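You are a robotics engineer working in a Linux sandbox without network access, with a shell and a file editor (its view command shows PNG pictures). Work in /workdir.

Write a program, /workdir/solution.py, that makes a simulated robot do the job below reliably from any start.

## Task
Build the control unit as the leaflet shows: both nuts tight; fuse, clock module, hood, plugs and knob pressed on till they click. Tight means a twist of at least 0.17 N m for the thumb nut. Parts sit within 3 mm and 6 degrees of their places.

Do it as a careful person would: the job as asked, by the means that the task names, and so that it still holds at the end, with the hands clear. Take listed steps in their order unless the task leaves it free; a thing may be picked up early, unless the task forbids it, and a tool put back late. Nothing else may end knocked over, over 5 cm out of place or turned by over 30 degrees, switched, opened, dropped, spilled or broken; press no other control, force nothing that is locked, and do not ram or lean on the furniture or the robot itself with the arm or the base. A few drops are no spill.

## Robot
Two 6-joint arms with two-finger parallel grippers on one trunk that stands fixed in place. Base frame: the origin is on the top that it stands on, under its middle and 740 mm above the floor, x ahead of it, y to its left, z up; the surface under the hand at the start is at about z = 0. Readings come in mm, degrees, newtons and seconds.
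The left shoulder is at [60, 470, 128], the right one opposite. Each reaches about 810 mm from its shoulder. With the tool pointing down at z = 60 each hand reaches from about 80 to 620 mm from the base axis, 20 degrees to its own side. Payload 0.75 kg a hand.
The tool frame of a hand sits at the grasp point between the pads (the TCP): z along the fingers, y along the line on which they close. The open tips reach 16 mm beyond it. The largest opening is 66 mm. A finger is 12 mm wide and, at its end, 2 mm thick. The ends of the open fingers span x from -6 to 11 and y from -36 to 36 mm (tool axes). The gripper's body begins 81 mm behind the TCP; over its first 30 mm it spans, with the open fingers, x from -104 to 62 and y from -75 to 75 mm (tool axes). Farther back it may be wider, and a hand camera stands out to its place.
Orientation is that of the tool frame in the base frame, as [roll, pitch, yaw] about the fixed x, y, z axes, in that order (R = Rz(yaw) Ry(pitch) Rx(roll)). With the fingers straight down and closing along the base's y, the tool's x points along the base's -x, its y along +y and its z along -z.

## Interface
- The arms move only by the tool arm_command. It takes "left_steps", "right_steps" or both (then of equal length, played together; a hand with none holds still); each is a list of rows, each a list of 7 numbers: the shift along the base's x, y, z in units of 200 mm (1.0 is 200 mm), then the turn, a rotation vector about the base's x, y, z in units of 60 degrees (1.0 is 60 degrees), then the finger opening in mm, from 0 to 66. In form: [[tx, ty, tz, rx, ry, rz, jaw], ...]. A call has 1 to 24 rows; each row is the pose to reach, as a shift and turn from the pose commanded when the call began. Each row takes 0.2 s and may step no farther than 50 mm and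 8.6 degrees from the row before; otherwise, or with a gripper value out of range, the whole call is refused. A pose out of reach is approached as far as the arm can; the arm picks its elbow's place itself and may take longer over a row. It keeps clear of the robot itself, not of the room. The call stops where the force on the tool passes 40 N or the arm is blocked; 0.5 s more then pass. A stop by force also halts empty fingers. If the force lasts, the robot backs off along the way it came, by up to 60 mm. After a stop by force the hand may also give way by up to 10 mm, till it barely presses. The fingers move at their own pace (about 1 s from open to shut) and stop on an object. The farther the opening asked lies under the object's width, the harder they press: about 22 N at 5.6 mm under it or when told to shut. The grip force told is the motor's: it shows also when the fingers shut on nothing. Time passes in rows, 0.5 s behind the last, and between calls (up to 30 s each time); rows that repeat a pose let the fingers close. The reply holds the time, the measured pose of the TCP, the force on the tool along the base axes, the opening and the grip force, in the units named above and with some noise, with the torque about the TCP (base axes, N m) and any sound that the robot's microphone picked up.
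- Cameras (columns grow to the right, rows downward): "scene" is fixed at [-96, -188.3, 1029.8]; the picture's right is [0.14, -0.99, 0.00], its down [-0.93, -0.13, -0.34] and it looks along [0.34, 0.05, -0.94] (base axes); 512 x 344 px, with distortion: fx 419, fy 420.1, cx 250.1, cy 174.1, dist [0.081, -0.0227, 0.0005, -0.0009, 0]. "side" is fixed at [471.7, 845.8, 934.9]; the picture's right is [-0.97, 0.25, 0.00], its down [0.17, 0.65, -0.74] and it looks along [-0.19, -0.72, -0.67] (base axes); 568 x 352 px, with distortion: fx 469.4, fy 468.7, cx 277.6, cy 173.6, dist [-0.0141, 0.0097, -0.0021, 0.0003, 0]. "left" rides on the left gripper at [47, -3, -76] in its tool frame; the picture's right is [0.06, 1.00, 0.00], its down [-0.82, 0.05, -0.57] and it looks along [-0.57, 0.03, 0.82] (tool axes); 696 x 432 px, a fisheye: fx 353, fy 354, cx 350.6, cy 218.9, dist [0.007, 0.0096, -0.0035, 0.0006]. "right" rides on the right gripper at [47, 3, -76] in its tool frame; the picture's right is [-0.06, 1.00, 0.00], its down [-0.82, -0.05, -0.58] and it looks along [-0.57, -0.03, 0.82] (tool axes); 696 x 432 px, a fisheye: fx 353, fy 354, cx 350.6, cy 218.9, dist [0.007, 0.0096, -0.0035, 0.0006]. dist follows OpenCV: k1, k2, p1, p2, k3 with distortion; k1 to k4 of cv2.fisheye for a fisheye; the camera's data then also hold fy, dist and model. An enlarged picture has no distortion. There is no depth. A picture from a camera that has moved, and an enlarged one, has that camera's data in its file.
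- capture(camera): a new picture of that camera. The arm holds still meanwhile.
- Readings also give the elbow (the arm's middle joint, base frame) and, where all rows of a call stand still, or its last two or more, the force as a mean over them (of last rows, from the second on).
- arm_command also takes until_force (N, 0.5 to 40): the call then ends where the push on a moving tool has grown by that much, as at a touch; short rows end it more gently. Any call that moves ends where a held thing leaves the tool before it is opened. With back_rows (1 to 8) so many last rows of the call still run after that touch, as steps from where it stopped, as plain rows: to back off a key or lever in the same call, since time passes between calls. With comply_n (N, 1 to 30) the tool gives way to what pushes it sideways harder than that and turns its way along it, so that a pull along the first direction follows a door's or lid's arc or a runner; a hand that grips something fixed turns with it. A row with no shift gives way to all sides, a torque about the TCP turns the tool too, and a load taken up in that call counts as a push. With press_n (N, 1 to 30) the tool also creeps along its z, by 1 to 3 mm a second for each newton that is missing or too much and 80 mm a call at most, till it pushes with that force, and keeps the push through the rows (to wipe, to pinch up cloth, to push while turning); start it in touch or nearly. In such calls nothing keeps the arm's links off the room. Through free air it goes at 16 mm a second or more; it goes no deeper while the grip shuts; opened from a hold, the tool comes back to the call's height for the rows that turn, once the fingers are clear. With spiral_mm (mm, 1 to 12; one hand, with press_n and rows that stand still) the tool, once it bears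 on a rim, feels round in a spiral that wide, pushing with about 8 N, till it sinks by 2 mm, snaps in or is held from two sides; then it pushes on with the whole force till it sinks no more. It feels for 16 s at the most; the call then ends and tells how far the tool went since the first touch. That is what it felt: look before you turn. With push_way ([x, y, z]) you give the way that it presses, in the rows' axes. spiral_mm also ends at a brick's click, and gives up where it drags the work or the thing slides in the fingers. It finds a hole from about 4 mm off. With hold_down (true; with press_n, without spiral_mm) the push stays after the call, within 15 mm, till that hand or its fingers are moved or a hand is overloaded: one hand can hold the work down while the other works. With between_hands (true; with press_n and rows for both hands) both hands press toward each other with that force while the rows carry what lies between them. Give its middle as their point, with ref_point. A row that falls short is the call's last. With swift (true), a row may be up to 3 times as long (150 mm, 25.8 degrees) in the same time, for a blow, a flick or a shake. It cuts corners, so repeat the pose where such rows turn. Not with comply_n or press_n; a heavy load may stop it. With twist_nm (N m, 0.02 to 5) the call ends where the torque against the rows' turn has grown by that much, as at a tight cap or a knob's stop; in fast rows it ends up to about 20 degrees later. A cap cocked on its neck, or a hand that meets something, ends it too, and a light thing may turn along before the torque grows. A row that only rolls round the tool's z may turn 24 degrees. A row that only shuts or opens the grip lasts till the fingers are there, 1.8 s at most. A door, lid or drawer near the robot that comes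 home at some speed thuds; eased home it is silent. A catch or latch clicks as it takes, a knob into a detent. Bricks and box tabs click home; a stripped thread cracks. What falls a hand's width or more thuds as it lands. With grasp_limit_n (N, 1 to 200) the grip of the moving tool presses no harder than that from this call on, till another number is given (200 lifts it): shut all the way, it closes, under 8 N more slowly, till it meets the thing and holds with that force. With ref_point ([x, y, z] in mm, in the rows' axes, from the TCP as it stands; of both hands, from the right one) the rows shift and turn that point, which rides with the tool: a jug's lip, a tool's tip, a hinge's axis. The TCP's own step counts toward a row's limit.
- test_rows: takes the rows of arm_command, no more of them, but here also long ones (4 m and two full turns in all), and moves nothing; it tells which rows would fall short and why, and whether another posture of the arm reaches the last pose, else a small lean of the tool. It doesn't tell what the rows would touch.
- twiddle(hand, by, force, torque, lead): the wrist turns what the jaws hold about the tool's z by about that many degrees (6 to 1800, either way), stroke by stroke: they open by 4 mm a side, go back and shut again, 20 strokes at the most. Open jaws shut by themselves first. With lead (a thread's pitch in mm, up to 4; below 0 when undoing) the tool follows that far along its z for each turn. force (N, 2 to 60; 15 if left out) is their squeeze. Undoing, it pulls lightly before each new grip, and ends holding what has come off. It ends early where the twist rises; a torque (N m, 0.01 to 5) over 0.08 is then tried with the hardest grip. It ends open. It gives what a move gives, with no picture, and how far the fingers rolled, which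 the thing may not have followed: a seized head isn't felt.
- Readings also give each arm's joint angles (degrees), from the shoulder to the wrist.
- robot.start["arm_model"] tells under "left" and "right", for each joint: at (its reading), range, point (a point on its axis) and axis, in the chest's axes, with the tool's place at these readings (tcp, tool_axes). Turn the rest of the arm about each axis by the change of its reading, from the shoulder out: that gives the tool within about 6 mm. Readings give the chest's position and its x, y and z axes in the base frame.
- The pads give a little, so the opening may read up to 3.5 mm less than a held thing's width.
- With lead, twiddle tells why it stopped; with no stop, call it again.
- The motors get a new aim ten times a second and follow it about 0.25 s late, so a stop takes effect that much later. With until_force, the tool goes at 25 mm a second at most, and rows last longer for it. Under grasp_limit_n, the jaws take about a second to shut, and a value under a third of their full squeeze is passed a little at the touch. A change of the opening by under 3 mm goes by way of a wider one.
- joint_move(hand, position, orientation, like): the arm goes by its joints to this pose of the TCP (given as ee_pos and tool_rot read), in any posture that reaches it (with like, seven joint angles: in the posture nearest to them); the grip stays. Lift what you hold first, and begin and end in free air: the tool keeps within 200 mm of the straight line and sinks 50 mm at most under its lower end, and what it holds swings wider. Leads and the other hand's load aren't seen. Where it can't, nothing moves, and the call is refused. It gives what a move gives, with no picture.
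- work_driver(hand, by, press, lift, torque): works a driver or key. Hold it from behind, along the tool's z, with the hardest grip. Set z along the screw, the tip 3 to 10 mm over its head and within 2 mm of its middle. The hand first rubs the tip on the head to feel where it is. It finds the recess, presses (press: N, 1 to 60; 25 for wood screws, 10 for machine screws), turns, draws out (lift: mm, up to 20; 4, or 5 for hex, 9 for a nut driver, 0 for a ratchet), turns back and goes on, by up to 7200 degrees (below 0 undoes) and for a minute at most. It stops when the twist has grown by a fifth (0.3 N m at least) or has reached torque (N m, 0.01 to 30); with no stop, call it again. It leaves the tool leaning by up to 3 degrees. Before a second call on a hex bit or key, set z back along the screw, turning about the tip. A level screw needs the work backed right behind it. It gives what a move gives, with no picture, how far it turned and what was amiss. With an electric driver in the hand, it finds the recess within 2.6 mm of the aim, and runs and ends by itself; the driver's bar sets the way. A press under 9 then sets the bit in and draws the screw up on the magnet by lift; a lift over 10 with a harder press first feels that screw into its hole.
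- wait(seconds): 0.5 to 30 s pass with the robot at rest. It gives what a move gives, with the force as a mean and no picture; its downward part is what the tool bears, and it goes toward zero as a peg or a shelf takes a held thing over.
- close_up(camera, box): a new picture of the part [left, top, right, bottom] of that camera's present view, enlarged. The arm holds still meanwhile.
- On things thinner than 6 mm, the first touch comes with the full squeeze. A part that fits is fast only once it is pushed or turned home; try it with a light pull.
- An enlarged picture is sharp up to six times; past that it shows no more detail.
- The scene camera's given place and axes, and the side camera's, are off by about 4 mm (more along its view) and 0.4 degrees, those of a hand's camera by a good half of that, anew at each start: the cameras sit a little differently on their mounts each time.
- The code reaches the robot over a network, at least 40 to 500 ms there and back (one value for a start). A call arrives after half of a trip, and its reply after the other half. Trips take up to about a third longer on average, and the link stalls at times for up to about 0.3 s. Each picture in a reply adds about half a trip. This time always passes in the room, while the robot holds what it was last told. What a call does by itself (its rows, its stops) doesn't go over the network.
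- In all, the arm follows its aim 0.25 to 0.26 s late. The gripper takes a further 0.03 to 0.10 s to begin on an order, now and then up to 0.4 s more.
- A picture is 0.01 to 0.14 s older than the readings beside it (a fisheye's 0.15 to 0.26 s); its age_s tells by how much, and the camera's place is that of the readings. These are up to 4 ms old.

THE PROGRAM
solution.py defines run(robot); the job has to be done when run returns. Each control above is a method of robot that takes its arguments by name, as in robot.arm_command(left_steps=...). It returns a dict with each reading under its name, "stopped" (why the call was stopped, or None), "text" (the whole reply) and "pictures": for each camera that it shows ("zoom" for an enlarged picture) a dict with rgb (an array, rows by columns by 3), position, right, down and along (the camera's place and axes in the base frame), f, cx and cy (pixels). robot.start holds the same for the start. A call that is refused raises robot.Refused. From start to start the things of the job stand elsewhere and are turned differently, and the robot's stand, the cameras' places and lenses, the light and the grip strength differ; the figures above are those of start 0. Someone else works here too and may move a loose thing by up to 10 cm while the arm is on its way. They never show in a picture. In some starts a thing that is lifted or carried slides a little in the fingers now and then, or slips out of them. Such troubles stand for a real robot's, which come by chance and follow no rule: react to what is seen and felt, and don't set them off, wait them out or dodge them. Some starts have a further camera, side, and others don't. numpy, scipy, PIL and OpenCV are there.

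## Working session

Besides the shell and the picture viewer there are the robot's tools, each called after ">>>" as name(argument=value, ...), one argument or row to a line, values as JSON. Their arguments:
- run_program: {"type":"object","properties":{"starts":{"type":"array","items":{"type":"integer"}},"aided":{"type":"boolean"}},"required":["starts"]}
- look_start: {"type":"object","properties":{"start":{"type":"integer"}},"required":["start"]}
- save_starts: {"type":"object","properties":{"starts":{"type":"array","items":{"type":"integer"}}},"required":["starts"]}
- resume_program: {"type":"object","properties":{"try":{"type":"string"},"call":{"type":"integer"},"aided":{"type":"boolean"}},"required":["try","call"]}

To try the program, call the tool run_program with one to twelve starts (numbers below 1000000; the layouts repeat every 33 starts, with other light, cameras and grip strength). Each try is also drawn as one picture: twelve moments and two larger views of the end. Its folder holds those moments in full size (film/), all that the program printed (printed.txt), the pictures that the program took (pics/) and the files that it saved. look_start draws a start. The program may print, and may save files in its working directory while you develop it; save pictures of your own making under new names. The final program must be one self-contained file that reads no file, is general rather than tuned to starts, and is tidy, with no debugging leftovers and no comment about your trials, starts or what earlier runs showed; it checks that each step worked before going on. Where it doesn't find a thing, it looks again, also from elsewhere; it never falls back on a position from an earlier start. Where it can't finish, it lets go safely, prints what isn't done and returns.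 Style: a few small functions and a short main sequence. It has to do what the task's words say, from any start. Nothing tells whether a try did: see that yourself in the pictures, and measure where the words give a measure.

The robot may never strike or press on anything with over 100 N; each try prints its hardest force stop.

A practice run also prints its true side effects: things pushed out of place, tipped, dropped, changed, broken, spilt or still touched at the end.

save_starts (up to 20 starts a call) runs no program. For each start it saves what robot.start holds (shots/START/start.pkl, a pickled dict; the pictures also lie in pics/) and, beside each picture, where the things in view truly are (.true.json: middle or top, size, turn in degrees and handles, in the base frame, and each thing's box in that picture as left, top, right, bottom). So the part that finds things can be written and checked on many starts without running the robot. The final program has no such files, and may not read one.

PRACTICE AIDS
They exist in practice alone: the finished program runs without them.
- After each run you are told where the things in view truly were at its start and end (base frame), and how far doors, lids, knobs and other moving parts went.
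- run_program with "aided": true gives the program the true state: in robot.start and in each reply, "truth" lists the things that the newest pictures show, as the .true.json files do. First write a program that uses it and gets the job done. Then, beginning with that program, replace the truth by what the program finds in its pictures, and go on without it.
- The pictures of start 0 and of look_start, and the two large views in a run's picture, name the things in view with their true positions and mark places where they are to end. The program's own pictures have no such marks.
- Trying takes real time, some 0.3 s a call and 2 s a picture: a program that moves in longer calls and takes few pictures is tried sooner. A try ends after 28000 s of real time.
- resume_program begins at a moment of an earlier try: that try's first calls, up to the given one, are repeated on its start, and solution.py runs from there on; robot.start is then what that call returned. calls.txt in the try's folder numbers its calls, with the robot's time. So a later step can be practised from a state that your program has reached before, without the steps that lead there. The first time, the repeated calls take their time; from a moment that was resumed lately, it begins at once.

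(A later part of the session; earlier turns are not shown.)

```bash
cd /workdir && cat src/f_arms.py src/g_calibration.py src/h_survey.py
```

```text
# ---------------------------------------------------------------- arms

FRICTION = np.array([0.2, 0.25, 0.52, 0.17, 0.22, 0.25])  # degrees by which each joint trails its aim
SHOULDER_FRICTION = np.array([0, 0.0011, 0, 0, 0, 0])  # more for each mm of reach
STIFFNESS = np.array([5000, 4700, 5000, 1100, 1200, 1100])  # of the joints, in N mm for each degree
STRIDE, LONGEST_ROW = np.array([44, 7.8]), np.array([49.5, 8.5])  # shift and turn


def strides(start, end, stride):
    return (np.linalg.norm(gap(start, end).reshape(2, 3), axis=1) / stride).max()


class Trouble(Exception):
    """A step did not work."""


class Arm:
    """One arm with its camera. Poses going in and out are true ones, not readings."""

    def __init__(self, robot, side):
        self.robot, self.side, self.reply = robot, side, robot.start
        self.shoulder = np.array(robot.start['arm_model'][side]['point'][1]) + [0, 0, robot.start['chest position'][2]]
        self.lens = robot.start['pictures'][side]
        self.mount = shift(47, 2.8 if side == 'right' else -2.8, -75.8)
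        self.mount[:3, :3] = (inverse(self.reading) @ picture_axes(self.lens))[:3, :3]
        self.errors, self.ways, self.jaw, self.clicks = np.zeros(15), np.zeros(6), 66, 0
        self.held = self.origin = None  # the thing in the fingers, in the tool's axes, and the pose that it was taken from
        self.grey = None  # the bench's colour in this camera
        self.edge = -585  # the y of the bench's right edge, the nearest possible till it is seen; a wall stands just beyond
        self.push = 0  # the downward force that the aim allows for
        self.take_bearings()

    def read(self, name):
        return self.reply[f'{self.side}_{name}']

    @property
    def reading(self):
        pose = shift(*self.read('ee_pos'))
        pose[:3, :3] = Rotation.from_euler('xyz', self.read('tool_rot'), degrees=True).as_matrix()
        return pose

    @property
    def pose(self):
        return self.truly(self.reading, self.errors)

    @property
    def load(self):
        return self.read('contact_force')[2]

    @property
    def twist(self):
        return self.read('torque')[2]

    @property
    def give(self):
        """The step by which the tool gives way for each newton that pushes it up."""
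        q = joints(self.shoulder, self.reading)
        slopes = np.array([gap(forward(self.shoulder, q), forward(self.shoulder, q + degree)) for degree in np.eye(6)])
        return slopes.T @ (np.degrees(slopes[:, 2]) / STIFFNESS)

    def reach(self, points):
        return np.linalg.norm((points - self.shoulder)[..., :2], axis=-1)

    def truly(self, reading, errors):
        return forward(self.shoulder + errors[12:], joints(self.shoulder, reading) + errors[:6])

    def angles(self, pose):
        """What the joints read at a true pose."""
        return joints(self.shoulder + self.errors[12:], pose) - self.errors[:6]

    def camera(self, reading, errors):
        return self.truly(reading, errors) @ shift(*errors[6:9]) @ self.mount @ turn(errors[9:12])

    def ask(self, control, **options):
        reply = getattr(self.robot, control)(**options)
        self.clicks += reply['text'].count('snap')
        heard(reply)  #DBG
        return reply

    def call(self, control, **options):
        self.reply = self.ask(control, **options)

    def aim_for(self, q):
        """The command that brings the joints to q: each is aimed ahead by what friction holds it back."""
        self.ways, self.wanted = np.clip(self.ways + (q - self.wanted) / 0.04, -1, 1), q
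        reach = 300 * (np.sin(np.radians(q[1] + 11)) + np.sin(np.radians(q[1] + q[2])))
        return forward(self.shoulder, q + 0.9 * self.ways * (FRICTION + SHOULDER_FRICTION * reach))

    def take_bearings(self):
        """Counts further moves from where the free arm has come to rest."""
        self.wanted = joints(self.shoulder, self.reading)
        self.aim = self.aim_for(self.wanted)

    def play(self, aims, jaw=None, **options):
        """Sends the commands as rows; one that is too long becomes two."""
        self.jaw, poses = self.jaw if jaw is None else float(np.clip(jaw, 0, 66)), []
        for before, aim in zip([self.aim, *aims], aims):
            parts = int(strides(before, aim, LONGEST_ROW)) + 1
            poses += [nudged(before, gap(before, aim) * (part + 1) / parts) for part in range(parts)]
        for first in range(0, len(poses), 20):
            rows = [[*map(float, gap(self.aim, pose) / np.repeat([200, 60], 3)), self.jaw] for pose in poses[first:first + 20]]
            self.call('arm_command', **{f'{self.side}_steps': rows}, **options)
            self.aim = poses[first:first + 20][-1]
            if self.reply['stopped']:
                self.take_bearings()
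                raise Trouble(f'the {self.side} arm was stopped: {self.reply["stopped"]}')

    def follow(self, route, jaw=None, stride=STRIDE):
        """Runs along route(0..1), given in joint angles, with a soft start and stop."""
        poses = [forward(self.shoulder, route(t)) for t in np.linspace(0, 1, 13)]
        rows = 12 * max(strides(a, b, stride) for a, b in zip(poses, poses[1:]))
        pace = np.cumsum([0.5] + [1] * int(rows) + [0.4, 0.1])
        self.push = 0
        self.play([self.aim_for(route(t)) for t in pace / pace[-1]], jaw)
        self.take_bearings()

    def swing(self, pose, jaw=None):
        """Goes by the joints through free air."""
        start, end = self.wanted, self.angles(pose)
        self.follow(lambda t: start + t * (end - start), jaw)

    def slide(self, pose, jaw=None, speed=200):
        """Goes in a straight line through free air, at so many mm a second."""
        start = self.pose
        self.follow(lambda t: self.angles(nudged(start, t * gap(start, pose))), jaw, STRIDE * speed / 200)

    def shove(self, step, speed=40):
        """Moves the aim on from where it is. What stops the tool feels about 1.5 N for each mm that is left."""
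        pace = np.cumsum([0.5] + [1] * int(np.linalg.norm(step[:3]) / speed / 0.2) + [0.4, 0.1, 0])
        self.play([nudged(self.aim, t * step) for t in pace / pace[-1]])

    def sink(self, depth, push, speed=40):
        """Lowers the aim, and moves it aside by as much as the joints give way sideways under that push."""
        step, self.push = (self.push - push) * self.give, push
        self.shove(np.r_[step[:2], -depth, step[3:]], speed)

    def roll(self, degrees, stride, **options):
        """Turns the last joint alone, by so much a row; tells whether that met resistance."""
        count = int(abs(degrees) / stride) + 1
        for rows in np.array_split(np.arange(count), count // 24 + 1):
            turns = np.outer(rows - rows[0] + 1, self.aim[:3, 2]) * degrees / count
            self.call('arm_command', **{f'{self.side}_steps': [[0, 0, 0, *map(float, row / 60), self.jaw] for row in turns]}, **options)
            if self.reply['stopped'] or options and self.twist > 0.2:
                break
        self.take_bearings()
        return bool(self.reply['stopped']) or self.twist > 0.2

    def bear(self, height, force, stride=5):
        """Goes down till the tool is at that height, or bears with that force, or something clicks."""
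        clicks = self.clicks
        for _ in range(12):
            left = self.pose[2, 3] - height
            if left < 0.6 or self.load > force or self.clicks > clicks:
                return
            depth, before = np.clip(left + 0.5, 2, stride), self.pose  #DBG
            depth = np.clip(left + 0.5, 2, stride)
            self.sink(depth, (self.load - 3 + min(depth, 5) / self.give[2]) * (self.load > 5), 5 * stride)
            log('  bear', self.pose[2, 3] - height, self.read('contact_force'), gap(before, self.pose)[:2])  #DBG

    def ease(self):
        """Stops pressing."""
        if self.load > 5 or self.push:
            self.sink((3 - self.load) * self.give[2], 0)
        self.take_bearings()

    def creep(self, pose, steps):
        """Comes down to the pose in short steps, each making up for the last; gives how far aside it ends."""
        held = self.held or Thing(SHAPES['spacer'], shift(*PAD))
        outward = (pose[:3, 3] - self.shoulder) * [1, 1, 0]
        sideways = np.cross(Z, unit(outward))
        for left in range(steps, -1, -1):
            miss = gap(self.pose @ held.pose, pose @ held.pose)
            if left:
                spin = -self.past_friction(5, -miss[5], np.degrees(0.3 / held.shape.radius), 1)
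                step = miss[:3] - np.cross(np.radians(miss[5]) * (spin != 0) * Z, self.pose[:3, :3] @ held.pose[:3, 3])
                aside = self.past_friction(0, step @ sideways, 0.35, np.radians(np.linalg.norm(outward)))
                self.shove(np.r_[aside * sideways + 0.6 * (step @ unit(outward)) * unit(outward) + Z * step[2] / left, spin * Z], 60)
            log('  creep', miss, np.array([miss[:3] @ unit(outward), miss[:3] @ sideways]))  #DBG
        return np.linalg.norm(miss[:2]) + np.radians(abs(miss[5])) * held.shape.radius * 0.75

    def past_friction(self, joint, miss, tolerance, scale):
        """The shift of aim that makes up for a miss; the scale is what one degree of the joint does."""
        if abs(miss) < tolerance:
            return 0
        before, self.ways[joint] = self.ways[joint], np.sign(miss)
        return miss + scale * FRICTION[joint] * (self.ways[joint] - before)

    def grip(self, jaw, **options):
        self.play([self.aim], jaw, **options)
        self.take_bearings()

    def view(self, picture):
        reading = picture_axes(picture) @ inverse(self.mount)
        reading[:3, 3] = self.reading[:3, 3]
        view = View(picture, self.camera(reading, self.errors))
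        view.arm, view.reading, view.tool = self, reading, self.truly(reading, self.errors)
        view.jaw = round(self.read('opening'))  #DBG
        view.cover = [Thing(fingers(round(self.read('opening'))), view.tool)]
        view.cover += [self.held.at(view.tool @ self.held.pose)] if self.held else []
        return view

    def snapshot(self):
        return self.view(self.ask('capture', camera=self.side)['pictures'][self.side])

    def close_up(self, points, margin=1.2):
        """An enlarged picture that takes in the points."""
        pixels = View(self.lens, self.camera(self.reading, self.errors)).pixels(points)
        middle = (pixels.min(0) + pixels.max(0)) / 2
        half = np.clip(margin * np.ptp(pixels, axis=0).max() / 2, 60, 260)
        low = np.clip(middle - half, 0, LENS_SIZE - 40)
        box = np.r_[low, np.clip(middle + half, low + 40, LENS_SIZE)]
        return self.view(self.ask('close_up', camera=self.side, box=[int(v) for v in box])['pictures']['zoom'])


def tool_pose(place, heading, pitch=0, roll=0):
    """The tool pointing down, with the camera looking toward the heading; pitch makes it look steeper."""
    return shift(*place) @ turn(Z * heading) @ turn(X * roll) @ turn(Y * pitch) @ DOWN


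def leeway(arm, tools):
    """How many degrees the joints keep from their ends, and, at 4 mm for a degree, hand and elbow from the wall."""
    q = arm.angles(tools)
    elbow = arm.shoulder[1] + 300 * np.sin(np.radians(q[..., 1])) * np.sin(np.radians(q[..., 0]))
    outermost = (tools[..., 1, :3] @ hand(66, 66).corners.T).min(-1) + tools[..., 1, 3]
    wall = np.minimum(outermost + 20, elbow - 25) - arm.edge
    return np.minimum(np.minimum(q - JOINT_RANGE[:, 0], JOINT_RANGE[:, 1] - q).min(-1), wall / 4)


# ---------------------------------------------------------------- calibration

# Joint offsets, the camera's shift and turn on its mount, the shoulder's shift.
ERROR_SPREAD = np.array([0.7, 0.4, 0.4, 3, 3, 3, 2.5, 2.5, 2.5, 0.25, 0.25, 0.25, 2, 2, 1.5])


def features(view, mask):
    grey = cv2.cvtColor(view.rgb, cv2.COLOR_RGB2GRAY)
    keys, marks = cv2.SIFT_create(contrastThreshold=0.02, enable_precise_upscale=True).detectAndCompute(grey, mask)
    small = [i for i, key in enumerate(keys) if key.size < 12]
    return view.rays([keys[i].pt for i in small]), unit(np.sqrt(marks[small]))


def matches(first, second):
    likeness = first[1] @ second[1].T
    best, top = likeness.argmax(1), np.partition(likeness, -2, axis=1)[:, -2:]
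    sure = (1 - top[:, 1] < 0.5 * (1 - top[:, 0])) & (likeness.argmax(0)[best] == np.arange(len(best)))
    return first[0][sure], second[0][best[sure]]


def clear_mask(views):
    """The pixels that the black fingers leave free."""
    brightest = np.max([view.rgb.max(2) for view in views], axis=0)
    free = cv2.GaussianBlur(brightest, (0, 0), 1.5) > 0.5 * np.median(brightest[:120])
    return cv2.erode(free.astype(np.uint8), np.ones((7, 7)))


def calibrate(arms, views):
    """Finds the joints' offsets and the cameras' mounts at which the rays to the same features meet; gives where they do."""
    masks = {arm: clear_mask([view for view in views if view.arm is arm]) for arm in arms}
    found = [features(view, masks[view.arm]) for view in views]
    pairs = [(i, j, *matches(found[i], found[j])) for i, j in itertools.combinations(range(len(views)), 2)]
    pairs = [pair for pair in pairs if len(pair[2]) >= 8]

    def cameras(errors):
        return [view.arm.camera(view.reading, errors.reshape(len(arms), -1)[arms.index(view.arm)]) for view in views]

    def sights(errors):
        poses = cameras(errors)
        a = np.vstack([rays @ poses[i][:3, :3].T for i, _, rays, _ in pairs])
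        b = np.vstack([rays @ poses[j][:3, :3].T for _, j, _, rays in pairs])
        eyes = np.repeat([[poses[i][:3, 3], poses[j][:3, 3]] for i, j, _, _ in pairs], [len(p[2]) for p in pairs], axis=0)
        return a, b, eyes[:, 0], eyes[:, 1] - eyes[:, 0]

    def misses(errors):
        a, b, _, t = sights(errors)
        across = np.cross(a, t)
        return 353 * (across * b).sum(1) / np.sqrt((across ** 2).sum(1) + (np.cross(b, t) ** 2).sum(1))

    spread = np.tile(ERROR_SPREAD, len(arms))
    errors = np.zeros(len(spread))
    for round_ in range(16):
        scale, miss = max(0.3, 25 * 0.67 ** round_), misses(errors)
        if round_ % 3 == 0:
            slope = np.array([(misses(errors + 1e-3 * d) - miss) / 1e-3 for d in np.eye(len(errors))]).T
        weight = 1 / (1 + (miss / scale) ** 2) ** 2 / (2 * scale) ** 2
        errors -= np.linalg.solve(slope.T @ (slope * weight[:, None]) + np.diag(spread ** -2.0),
                                  slope.T @ (weight * miss) + errors / spread ** 2)
    if np.mean(abs(miss) < 1) < 0.3:
        raise Trouble('the pictures do not agree on where the arms are')
    for arm, own in zip(arms, errors.reshape(len(arms), -1)):
        arm.errors = own
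    for view, pose in zip(views, cameras(errors)):
        view.pose, view.mask = pose, masks[view.arm]
        view.cover = [view.cover[0].at(view.arm.truly(view.reading, view.arm.errors))]
    print('calibration', errors.round(2).reshape(len(arms), -1), (abs(miss) < 0.6).sum(), len(miss))  #DBG
    a, b, eye, t = sights(errors)
    normal = np.cross(a, b)
    depth = (np.cross(t, b) * normal).sum(1) / (normal ** 2).sum(1)
    return (eye + depth[:, None] * a)[(abs(miss) < 0.7) & (np.linalg.norm(normal, axis=1) > 0.15) & (depth > 0)]


def bench_grey(views):
    """The colour that the bench has in these views."""
    grid, colours = MAP[35:235:4, 90:490:4].reshape(-1, 3), []
    for view in views:
        columns, rows = view.pixels(grid[view.shows(grid) & (unit(view.eye - grid)[:, 2] > 0.62)]).astype(int).T
        colours.append(view.rgb[rows, columns][view.mask[rows, columns] > 0])
    return np.median(np.vstack(colours), axis=0)


def bench_edge(views):
    """The y at which the bench ends on the right: there its grey gives way to the wall's."""
    grid = np.stack(np.mgrid[160:560:5, -550:-760:-2, 0:1], -1)[:, :, 0]
    shades = np.vstack([np.where(view.shows(grid), np.log(view.tones(view.pixels(grid), 1).mean(2) + 0.1), np.nan) for view in views])
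    return grid[0, 4:-4, 1][np.nanargmax(abs(np.nanmedian(shades[:, 8:] - shades[:, :-8], axis=0)))]


# ---------------------------------------------------------------- survey

PARKED = {'left': (300, 380, 230, -20, 0, 0), 'right': (300, -380, 230, 20, 0, 0)}
SURVEY = {
    'left': [(310, 220, 240, 80, 35, -20), (320, 110, 260, 50, 35, -10), (220, 60, 250, 0, 30, -20), (340, 110, 240, -50, 5, 10),
             (310, 180, 260, -90, 25, 10), (380, 50, 260, 170, 35, 0), (280, 20, 250, 165, 25, 10), (250, 200, 210, -150, 25, 0),
             (380, 280, 220, -60, 10, 0)],
    'right': [(320, -330, 250, 60, 20, 0), (380, -370, 250, 150, 35, 0), (290, -230, 250, -170, 15, 0), (290, -50, 260, -170, 35, -10),
              (300, -50, 230, -40, 30, -10), (240, -300, 240, 20, 30, 10), (180, -280, 260, 10, 20, -15), (300, -440, 260, -140, 35, 10),
              (400, -380, 240, -120, 30, 10)],
}
# The heights at which a kind is looked for, and at how many places.
SOUGHT = {'hood': ([70], 5), 'rack': ([8], 3), 'fuse': ([5], 2), 'nut': ([13], 8), 'spacer': ([13, 22], 12)}


def park(arm):
    arm.swing(tool_pose(PARKED[arm.side][:3], *PARKED[arm.side][3:]))


def survey(arms, aside):
    """Pictures of the whole bench from both hands."""
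    views = []
    for arm in arms:
        park(arm)
    for arm in arms:
        for station in SURVEY[arm.side]:
            arm.swing(tool_pose(station[:3] + aside, *station[3:]), jaw=66)
            arm.call('wait', seconds=0.5)
            views.append(arm.snapshot())
        park(arm)
    return views


def leaflets(points):
    """The two sheets that lean back behind the work, side by side, from the features seen on them."""
    points = points[(points[:, 0] > 460) & (points[:, 2] > 32)]
    tall = np.sort(points[points[:, 2] > 85, 1])
    between = tall[2:-2][np.diff(tall[2:-2]).argmax():][:2].mean()
    for side in (-1, 1):
        x, y, z = points[side * (points[:, 1] - between) > 0].T
        feet = np.c_[x - z * np.tan(np.radians(30)), y, 0 * z]
        poses = [shift(*foot) @ turn(Z * heading) for foot in feet[::len(feet) // 30 + 1] for heading in range(-15, 16)]
        pose = max(poses, key=lambda pose: (abs(apply(inverse(pose), feet)[:, 0]) < 3).sum())
        across, along, _ = apply(inverse(pose), feet).T
        yield Thing(SHAPES['leaflet'], pose @ shift(0, side * (np.sort(side * along[abs(across) < 3])[1] + 200), 0), 'leaflet')


def candidates(kinds, views, known, level):
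    """The credit and the thing at each of the likeliest places for one of these kinds."""
    relief, tall = Relief(known), [thing for thing in known if thing.shape.size[2] > 75]
    furniture = Relief([thing for thing in known if thing.kind in FURNITURE])
    surface = MAP + Z * np.minimum(furniture.heights[furniture.cells(MAP.reshape(-1, 3))], 14).reshape(*MAP.shape[:2], 1)
    for sought in set(kinds) - {'knob'} | ({'nut', 'spacer'} if 'knob' in kinds else set()):
        heights, count = SOUGHT.get(sought, ([13], 2))
        maps = [from_above(views, (surface if SHAPES[sought].small else MAP + Z * level) + Z * height, tall) for height in heights]
        for place, heading in patches(sought, maps, open_ground(sought, known))[:count]:
            near = best_views(views, place + Z * (level + heights[0]))
            for kind in set(kinds) & {sought, 'knob' * (sought in ROUND)} if len(near) > 1 else []:
                score, thing = search(kind, near, place + Z * level, attitudes(kind, heading), known, relief)
                yield score, settled(thing, relief)


def take_stock(views, wanted, known, doubted=(), level=0):
    """Finds things of the wanted kinds among the known ones: the large one by one, then the small, the surest first."""
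    def near(thing, others):
        return sum(np.linalg.norm(thing.centre - other.centre) < 12 for other in others)

    found, wanted = [], list(wanted)
    for kinds in [[kind] for kind in wanted if not SHAPES[kind].small] + [[kind for kind in wanted if SHAPES[kind].small]]:
        rated = [pair for pair in candidates(kinds, views, known + found, level) if pair[0] > 0.15]
        for score, thing in sorted(rated, key=lambda pair: -pair[0] / (1 + near(pair[1], [t for t in doubted if t.kind == pair[1].kind]))):
            thing.dbg = (score, not near(thing, known + found) and thing.kind in wanted); take_stock.__dict__.setdefault('found', []).append((score, thing))  #DBG
            if thing.kind in wanted and not near(thing, known + found):
                found.append(thing)
                wanted.remove(thing.kind)
    return found
```

```bash
cd /workdir && cat src/i_planning.py src/j_bench.py
```

```text
# ---------------------------------------------------------------- planning a move

# Where a part may be pinched: the point, the direction of closing (none for any diameter) and the width; the two best first.
GRIPS = {
    'supply board': [((-32, 3, 10), X, 23.7), ((-32, 3, 10), Y, 21.8)],
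    'logic board': [((38, 6, 9.5), X, 15.8), ((38, 6, 9.5), Y, 18.4), ((4, 3, 7.3), Y, 10.8)],
    'display board': [((-15, 1.6, 12), Y, 37.9), ((-16, -10, 12), X, 31.6), ((-15, 14, 12), X, 26)],
    'hood': [((x, 0, 64), Y, 58) for x in (0, -25, 25)],
    'spacer': [((0, 0, 14), None, 14), ((0, 0, 11), Z, 22)],
    'nut': [((0, 0, 10), None, 23.8)],
    'knob': [((0, 0, 9), None, 21.7), ((0, 0, 8), Z, 16)],
    'fuse': [((0, 0, 15), X, 18.7), ((0, 0, 15), Y, 4.8), ((0, 0, 1), X, 14.3), ((4.6, 0, 9.7), Z, 18.6), ((-4.6, 0, 9.7), Z, 18.6)],
    'clock module': [((0, 0, 14), Y, 13.5), ((0, 0, 14), X, 23.4)],
    'green plug': [((0, 0, 19.5), Y, 12.6), ((0, 0, 19.5), X, 23.6)],
    'orange plug': [((0, 0, 19.5), Y, 12.6), ((0, 0, 19.5), X, 18.5)],
}
PAD = np.array([3.4, 0, 10.5])  # in the tool's axes; the pad reaches 5 mm farther to the tip and to each side
TILTS = (0, 12, 25, 35, 45, 55, 70, 90, 110, 125, 135, 145, 160, 180)
STEEPEST, TRAVEL_HEIGHT = 57, 120
STAND = 100  # the radius of an arm's stand
PICKING_REACH, FITTING_REACH = 650, 600  # farther out an arm is too unsteady


@dataclass
class Grasp:
    """The tool's pose in the axes of the thing that it holds."""
    arm: Arm
    pose: np.ndarray
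    width: float
    opening: float
    cost: float


class Relief:
    """How high things stand on the bench, mm by mm."""
    CORNER, SIZE = np.array([-200, -800]), (1000, 1650)

    def __init__(self, things):
        self.heights = np.zeros(self.SIZE, np.float32)
        for corner, tops in [thing.relief for thing in things]:
            i, j = corner - self.CORNER
            part = self.heights[i:i + tops.shape[0], j:j + tops.shape[1]]
            np.maximum(part, tops, out=part)
        self.widened = functools.cache(lambda spare, heights=self.heights: cv2.dilate(heights, np.ones((2 * spare + 1,) * 2)))

    def cells(self, points):
        return tuple(np.clip(np.rint(points[:, :2] - self.CORNER), 0, np.array(self.SIZE) - 1).astype(int).T)

    def clears(self, points, spare):
        """Whether the points can come straight down to where they are, with so many mm to spare on all sides."""
        return (points[:, 2] - self.widened(max(spare, 0))[self.cells(points)]).min() > min(spare, 0)


def spins(kind):
    """The turns after which a part looks the same."""
    ends = [np.eye(4), shift(0, 0, 22) @ turn(Y * 180)] if kind == 'spacer' else [np.eye(4)]
    step = 15 if kind in ROUND else 180 if SHAPES[kind].small else 360
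    return np.array([turn(Z * spin) @ end for spin in range(0, 360, step) for end in ends])


def lean(tools):
    """How awkwardly the tool leans."""
    tilt = angle(tools[..., :3, 2], -Z)
    return np.where(tilt < STEEPEST, tilt / 15 + 12 * abs(tools[..., 2, 1]), np.inf)


def strain(arm, tools, start):
    """A cost for running the joints near their ends or far from the angles at the start, and the hand near its stand."""
    margin = np.minimum(leeway(arm, tools), leeway(arm, raised(tools, 40)))
    hull = hand_points(66, 66)[::61] @ tools[:, :2, :3].transpose(0, 2, 1) + tools[:, None, :2, 3]
    margin = np.minimum(margin, (np.linalg.norm(hull - arm.shoulder[:2], axis=2).min(1) - STAND) / 2)
    return np.where(margin > 3, 12 / np.maximum(margin, 3) + abs(arm.angles(tools) - start).max(-1) / 150, np.inf)


@functools.cache
def pinches(kind):
    """Poses of the tool, in the part's axes, that pinch it, with the widths and the costs."""
    tilts = [tilt for tilt in range(-179, 181) if abs(tilt) in TILTS[:None if SHAPES[kind].small else 3]]
    found = []
    for rank, (point, closing, width) in enumerate(GRIPS[kind]):
        across = [turn(Z * spin)[:3, 1] for spin in range(0, 360, 15)] if closing is None else [closing, -closing]
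        for way, tilt in itertools.product(across, tilts):
            found.append((shift(*point) @ align(Y, way) @ turn(Y * tilt) @ DOWN @ shift(*-PAD), width, 3 * (rank > 1 or rank > 0 and kind in ('hood', 'display board'))))
    return tuple(map(np.array, zip(*found)))


def grasps(thing, arms, relief, spare):
    """The ways to pick the thing up with so much room to spare, the handiest first."""
    poses, widths, costs = pinches(thing.kind)
    up, floor, found = thing.pose[2, :3], thing.corners[:, 2].min(), []
    tools = thing.pose @ turn(Z * np.degrees(np.arctan2(up[1], up[0])) * (thing.kind in ROUND)) @ poses
    costs = costs + lean(tools) + np.array([strain(arm, tools, arm.wanted) for arm in arms])
    for i in np.flatnonzero((costs.min(0) < np.inf) & (abs(tools[:, 2, 1]) < 0.6)):
        for margin, extra in itertools.product((12, 7), (0, 0.9, 2, 4)):
            opening = min(widths[i] + margin, 66)
            points = apply(tools[i], hand_points(opening, widths[i]))
            lift = max(floor + 0.6 - points[:, 2].min(), 0) + extra
            if lift * abs(tools[i, 2, :3]).max() < 4.5 and relief.clears(points + Z * lift, spare):
                pose = inverse(thing.pose) @ raised(tools[i], lift)
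                found += [Grasp(arm, pose, widths[i], opening, cost + extra / 3 + 9 / margin)
                          for arm, cost in zip(arms, costs[:, i]) if cost < np.inf]
                break
    return sorted(found, key=lambda grasp: grasp.cost)


def moves(thing, options, relief, spare):
    """The grasps and poses to leave the thing at that the hand has room for, the cheapest first.

    Each option is a grasp with a stack of poses and their costs.
    """
    rated = []
    for grasp, poses, costs in options:
        tools = poses @ grasp.pose
        costs = costs + grasp.cost + 1.5 * lean(tools) + strain(grasp.arm, tools, grasp.arm.angles(thing.pose @ grasp.pose))
        rated += [(cost, grasp, pose) for cost, pose in zip(costs, poses) if cost < np.inf]
    for _, grasp, pose in sorted(rated, key=lambda option: option[0])[:3000]:
        if relief.clears(apply(pose @ grasp.pose, hand_points(grasp.width + 6, grasp.width)), spare):
            yield grasp, pose


def turns_left(kind, up):
    """How many quarter turns a part that rests with this direction up still needs."""
    tilt = angle(up, Z)
    return round((abs(tilt - 90) if kind == 'fuse' else min(tilt, 180 - tilt) if kind == 'spacer' else tilt) / 90)


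def settings_down(thing, ways, spots):
    """Ways to lay the thing on a free spot, the more upright the better."""
    for grasp in ways:
        side = np.cross(grasp.pose[:3, 1], Z)
        ups = [Y, -Y] if thing.kind == 'fuse' else [Z, -Z, side, -side] if thing.shape.small else [Z]
        for up in ups if abs(grasp.pose[2, 1]) < 0.5 or thing.kind == 'fuse' else [-grasp.pose[:3, 2]]:
            if angle(up, -grasp.pose[:3, 2]) < STEEPEST:
                rest = align(up, Z) @ shift(*-thing.shape.centre)
                poses = turn(np.arange(0, 360, 30)[:, None] * Z) @ raised(rest, -thing.at(rest).corners[:, 2].min())
                yield from ((grasp, shift(*spot) @ poses, 20 * turns_left(thing.kind, up) + i / 3) for i, spot in enumerate(spots))


# ---------------------------------------------------------------- the bench

class Bench:
    """The arms and what is known of the things. The unit is the base with all that has been put on it."""

    def __init__(self, robot):
        self.arms = [Arm(robot, side) for side in ('left', 'right')]
        stands = [disc('any', *arm.shoulder[:2], 2 * STAND + 48, 0, 45) for arm in self.arms]
        mast = [disc('any', 0, 0, width, 0, height) for width, height in [(128, 45), (96, 120), (50, 400)]]
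        self.fixed = [Thing(Solid([block]), np.eye(4)) for block in stands + mast]
        self.furniture, self.loose, self.unit = [], [], [Thing(SHAPES['base'], np.eye(4), 'base')]
        self.doubted, self.busy = [], None  # things that a close look did not bear out; the arm last at work
        self.threaded = False  # whether the nut in work has been seen well down its thread
        self.random, self.failures = np.random.default_rng(0), 0  # after failures, other ways are tried

    @property
    def base(self):
        return self.unit[0]

    @property
    def top(self):
        return [thing for thing in self.unit if not thing.shape.small][-1]

    @property
    def clicks(self):
        return sum(arm.clicks for arm in self.arms)

    def arms_for(self, point, reach=0):
        """The nearer arm, and the other too if it is within that reach."""
        arms = sorted(self.arms, key=lambda arm: arm.reach(point))
        return arms[:1 + (arms[1].reach(point) < reach)]

    def things(self, but=None):
        return [thing for thing in self.fixed + self.furniture + self.loose + self.unit if thing is not but]

    def relief(self, but=None):
        return Relief(self.things(but))

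    def survey(self, parts, place):
        """Looks over the whole bench for the furniture, the unit and these parts; the first may be at its place by now."""
        self.make_way()
        views = survey(self.arms, self.random.uniform(-20, 20, 3) * [1, 1, 0.5] * (self.failures > 1))
        if self.arms[0].grey is None:
            self.fixed += leaflets(calibrate(self.arms, views))
            for arm in self.arms:
                arm.grey = bench_grey([view for view in views if view.arm is arm])
            self.arms[1].edge = bench_edge([view for view in views if view.arm is self.arms[1]])
            log('edge', self.arms[1].edge)  #DBG
        dump_views(views)  #DBG
        self.furniture = take_stock(views, ['tray', 'foam'], self.fixed)
        self.furniture += [Thing(SHAPES['jig'], shift(285, thing.pose[1, 3], 0)) for thing in self.furniture if thing.kind == 'foam']
        self.find_unit(views, [self.top] + [Thing(SHAPES[kind], self.base.pose @ place, kind) for kind in parts[:1] if not SHAPES[kind].small])
        found = take_stock(views, sorted(parts, key=lambda kind: kind != 'hood') + ['rack'], self.fixed + self.furniture + self.unit, self.doubted)
        self.furniture += [thing for thing in found if thing.kind == 'rack']
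        self.loose = [thing for thing in found if thing.kind != 'rack']
        log('survey', *['%s:%.2f' % (t.kind[:4], t.dbg[0]) for t in self.furniture + self.loose if t.kind])  #DBG

    def find_unit(self, views, tops):
        """Finds the unit by one of the things that may be uppermost on it."""
        for top in tops:
            for seen_top in take_stock(views, [top.kind], self.fixed + self.furniture, level=top.pose[2, 3]):
                if abs(seen_top.pose[2, 3] - top.pose[2, 3]) < 4:
                    self.unit = carried(self.unit, self.base.pose, levelled(seen_top.pose))
                    return
        if not self.base.pose[:2, 3].any():
            raise Trouble('the base is not to be seen')

    def track(self, views, part=None):
        """Finds the unit anew in close views, for it slides on the bench. The part may be on it."""
        guesses = [self.unit + [part]] * bool(part) + [self.unit] * (not part or not part.shape.small)
        offsets = sorted(itertools.product((0, -8, 8), (0, -8, 8), (0, -6, 6)), key=np.linalg.norm)
        found = []
        for (x, y, spin), guess in itertools.product(offsets, guesses):
            things = carried(guess, self.base.pose, levelled(self.base.pose) @ shift(x, y, 0) @ turn(Z * spin))
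            large = things[:1] + [thing for thing in things[1:] if not thing.shape.small][-1:]
            others = [thing for thing in things if thing not in large]
            fitted = fit(large, views, 5, others, spread=(3, 3, 0.7, 0.2, 0.2, 3))
            found.append((outline(fitted[-1], views, [*others, *fitted]), fitted[0].pose))
            if found[-1][0] > 0.6:
                break
        score, pose = max(found, key=lambda pair: pair[0])
        log('track', gap(self.base.pose, pose), pose[2, 3], len(found), found[0][0], score, pic=(views[-1], [*views[-1].cover[1:], *carried(guesses[0], self.base.pose, pose)]))  #DBG
        if score < (0.33 if len(self.unit) == 1 else 0.42):
            raise Trouble('the unit is not where it was')
        self.unit = carried(self.unit, self.base.pose, pose)

    def free_spots(self, thing, relief, count=5):
        """Open places that both arms reach, apart from each other."""
        grid = np.stack(np.meshgrid(np.arange(100, 420, 10), np.arange(-200, 120, 10), [0.0]), -1).reshape(-1, 3)
        clear = cv2.distanceTransform(np.uint8(relief.heights < 1), cv2.DIST_L2, 5)[relief.cells(grid)] - thing.shape.radius
        reach = np.max([arm.reach(grid) for arm in self.arms], axis=0)
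        worth = np.where(clear > 8, np.minimum(clear, 45) - np.maximum(reach - 490, 0) / 4, -np.inf)
        spots = []
        while len(spots) < count and worth.max() > -np.inf:
            spots.append(grid[worth.argmax()])
            worth[np.linalg.norm(grid - spots[-1], axis=1) < 50] = -np.inf
        return spots

    def grasps(self, thing, relief, spare):
        ways = grasps(thing, self.arms_for(thing.centre, PICKING_REACH if thing.shape.small else 999), relief, spare)
        for grasp in ways:
            grasp.cost += self.random.uniform(0, 2 * self.failures)
        return sorted(ways, key=lambda grasp: grasp.cost)

    def mounting(self, thing, goal, relief, spare):
        """The best grasp and pose for putting the thing at its goal; the camera should see it from above there."""
        poses, options = goal @ spins(thing.kind), []
        for grasp in self.grasps(thing, relief, spare):
            if grasp.arm in self.arms_for(goal[:3, 3], FITTING_REACH if thing.shape.small else 999):
                sight = angle((poses @ grasp.pose)[:, :3, :3] @ (grasp.arm.mount[:3, 3] - PAD), Z)
                options.append((grasp, poses, grasp.arm.reach(goal[:3, 3]) / 100 + np.maximum(sight - 50, 0) / 3))
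        return next(moves(thing, options, relief, min(spare, 1)), None)

    def layings(self, thing, ways, relief):
        return moves(thing, settings_down(thing, ways, self.free_spots(thing, relief)), relief, 3)

    def plan(self, thing, goal):
        """A grasp, the pose to take the thing to, and whether that is the goal or only a spot to grasp it anew; or None."""
        relief, left = self.relief(thing), turns_left(thing.kind, thing.pose[2, :3])
        for spare in (2, 0, -3):
            move = self.mounting(thing, goal, relief, spare)
            if move:
                return *move, True
            tried, helpful = [], []
            for grasp, pose in self.layings(thing, self.grasps(thing, relief, spare)[:60], relief):
                if len(tried) < 40 and not any(np.allclose(pose, other, atol=0.1) for other in tried):
                    tried.append(pose)
                    if self.mounting(thing.at(pose), goal, relief, 2):
                        return grasp, pose, False
                    after, away = turns_left(thing.kind, pose[2, :3]), np.linalg.norm(thing.at(pose).centre - thing.centre)
                    helpful += [(grasp, pose, False)] * bool(after < left or after == left > 0 and away > 30)
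            if helpful:
                return helpful[0]

    def make_way(self, arm=None):
        """Parks the arm that was last at work, unless it is this one."""
        if self.busy not in (arm, None):
            lift(self.busy)
            park(self.busy)
        self.busy = arm

    def go(self, arm, pose, jaw=None):
        """Up, across and down to the pose."""
        self.make_way(arm)
        lift(arm)
        arm.swing(perch(arm, pose), jaw)
        if not np.allclose(perch(arm, pose), pose):
            arm.slide(pose, speed=120)

    def look(self, arm, points, tool=None, jaw=66):
        """Enlarged pictures of the points from two sides, past the fingers, with the hand turned about as the given tool."""
        middle, size, views = (points.min(0) + points.max(0)) / 2, np.ptp(points, axis=0).max(), []
        height, core = max(TRAVEL_HEIGHT + 18, points[:, 2].max() + 0.5 * size), (points + middle) / 2
        start = arm.wanted if tool is None else arm.angles(tool)
        stations = np.array(list(itertools.product(range(0, 360, 15), (0, -12, 12), (10, -15, 90))))
        for side in (45, -45):
            poses = np.array([tool_pose([*middle[:2], height], heading, pitch) @ shift(back, side, 0) for heading, pitch, back in stations])
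            hidden = [fingers(round(jaw)).hides(apply(inverse(pose), core), arm.mount[:3, 3]).mean() for pose in poses]
            costs = abs(stations[:, 2]) / 20 + 6 * np.array(hidden) + self.random.uniform(0, self.failures, len(poses))
            self.go(arm, handiest(arm, poses, start, costs), jaw)
            views.append(arm.close_up(points, 1.2 + 25 / size))
        return views

    def examine(self, thing, goal):
        """Finds a loose part again from close by, with the hand that is likely to take it."""
        grasp = (self.plan(thing, goal) or [None])[0]
        views = (self.look(grasp.arm, thing.corners, thing.pose @ grasp.pose, grasp.opening) if grasp else
                 self.look(self.arms_for(thing.centre)[0], thing.corners))
        cover, relief = self.things(thing), self.relief(thing)
        fitted, = fit([thing], views, 8, cover)
        found = [(credit(fitted, views, cover, relief), fitted)]
        if thing.shape.small:
            place = np.r_[fitted.centre[:2], max(0, fitted.corners[:, 2].min() - 8)]
            found.append(search(thing.kind, views, place, attitudes(thing.kind, thorough=True), cover, relief))
        score, fitted = max(found, key=lambda pair: pair[0])
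        fitted, = fit([fitted], views, 2, cover)
        log('examine', views[0].arm.side, gap(thing.pose, fitted.pose), 'tilt', angle(fitted.pose[:3, 2], Z), *[q for q, _ in found], 'o', outline(fitted, views, cover), settled(fitted, relief).centre - fitted.centre, pic=(views[1], [fitted]))  #DBG
        if score < 0.22 or outline(fitted, views, cover) < 0.4:
            self.doubted.append(thing)
            raise Trouble(f'the {thing.kind} is not where it was')
        fitted, = fit([settled(fitted, relief)], views[-1:], 2, cover, (2, 2, 0.1, 0.3, 0.3, 1))
        self.loose[self.loose.index(thing)] = fitted
        return fitted

    def strays(self, kind):
        """Looks for such a part lying on the unit."""
        views = self.look(self.arms_for(self.base.centre)[0], np.vstack([thing.corners for thing in self.unit]))
        level, heading = self.base.own(apply(self.top.pose, self.top.shape.blocks[0][2]))[0, 2], rotvec(self.base.pose)[2]
        if SHAPES[kind].small:
            places, turns = itertools.product(range(-72, 73, 24), (-12, 12), [level]), attitudes(kind, thorough=True)
        else:
            places, turns = [(0, 0, z) for z in np.arange(level, 80, 16)], sum((attitudes(kind, heading + spin) for spin in (-8, 0, 8)), [])
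        relief = self.relief()
        found = [search(kind, views, place, turns, self.unit, relief) for place in apply(self.base.pose, list(places))]
        found = [(score, thing) for score, thing in found if all(np.linalg.norm(thing.centre - part.centre) > 9 for part in self.unit)]
        log('strays', *[q for q, _ in found])  #DBG
        return [thing for score, thing in sorted(found, key=lambda pair: -pair[0])[:1] if score > 0.25]


def carried(things, start, end):
    """The things, moved along with a frame that goes from one pose to another."""
    return [thing.at(end @ inverse(start) @ thing.pose) for thing in things]


def levelled(pose):
    """The pose, set flat on the bench."""
    return shift(*pose[:2, 3], 0) @ turn(Z * np.degrees(np.arctan2(pose[1, 0], pose[0, 0])))


def handiest(arm, poses, start, costs=0):
    margin = leeway(arm, poses)
    cramped = np.maximum(8 - margin, 0) + 5 * np.maximum(-margin, 0)
    return poses[np.argmin(costs + lean(poses) + cramped + abs(arm.angles(poses) - start).max(1) / 40)]


def perch(arm, tool):
    """The pose above the given one from which the hand, and what it holds, can swing over everything."""
    outward = np.cross(Z, unit((tool[:3, 3] - arm.shoulder) * [1, 1, 0]))
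    corners = np.vstack([hand(66, 66).corners] + ([arm.held.corners] if arm.held else []))
    poses = [nudged(tool, np.r_[0, 0, 0, tilt * outward]) for tilt in (0, 10, -10, 20, -20, 30)]
    poses = np.array([raised(pose, max(TRAVEL_HEIGHT - apply(pose, corners)[:, 2].min(), 0)) for pose in poses])
    return poses[np.argmax(np.minimum(leeway(arm, poses), 2))]


def lift(arm):
    if strides(arm.pose, perch(arm, arm.pose), STRIDE) > 0.2:
        arm.slide(perch(arm, arm.pose))
```

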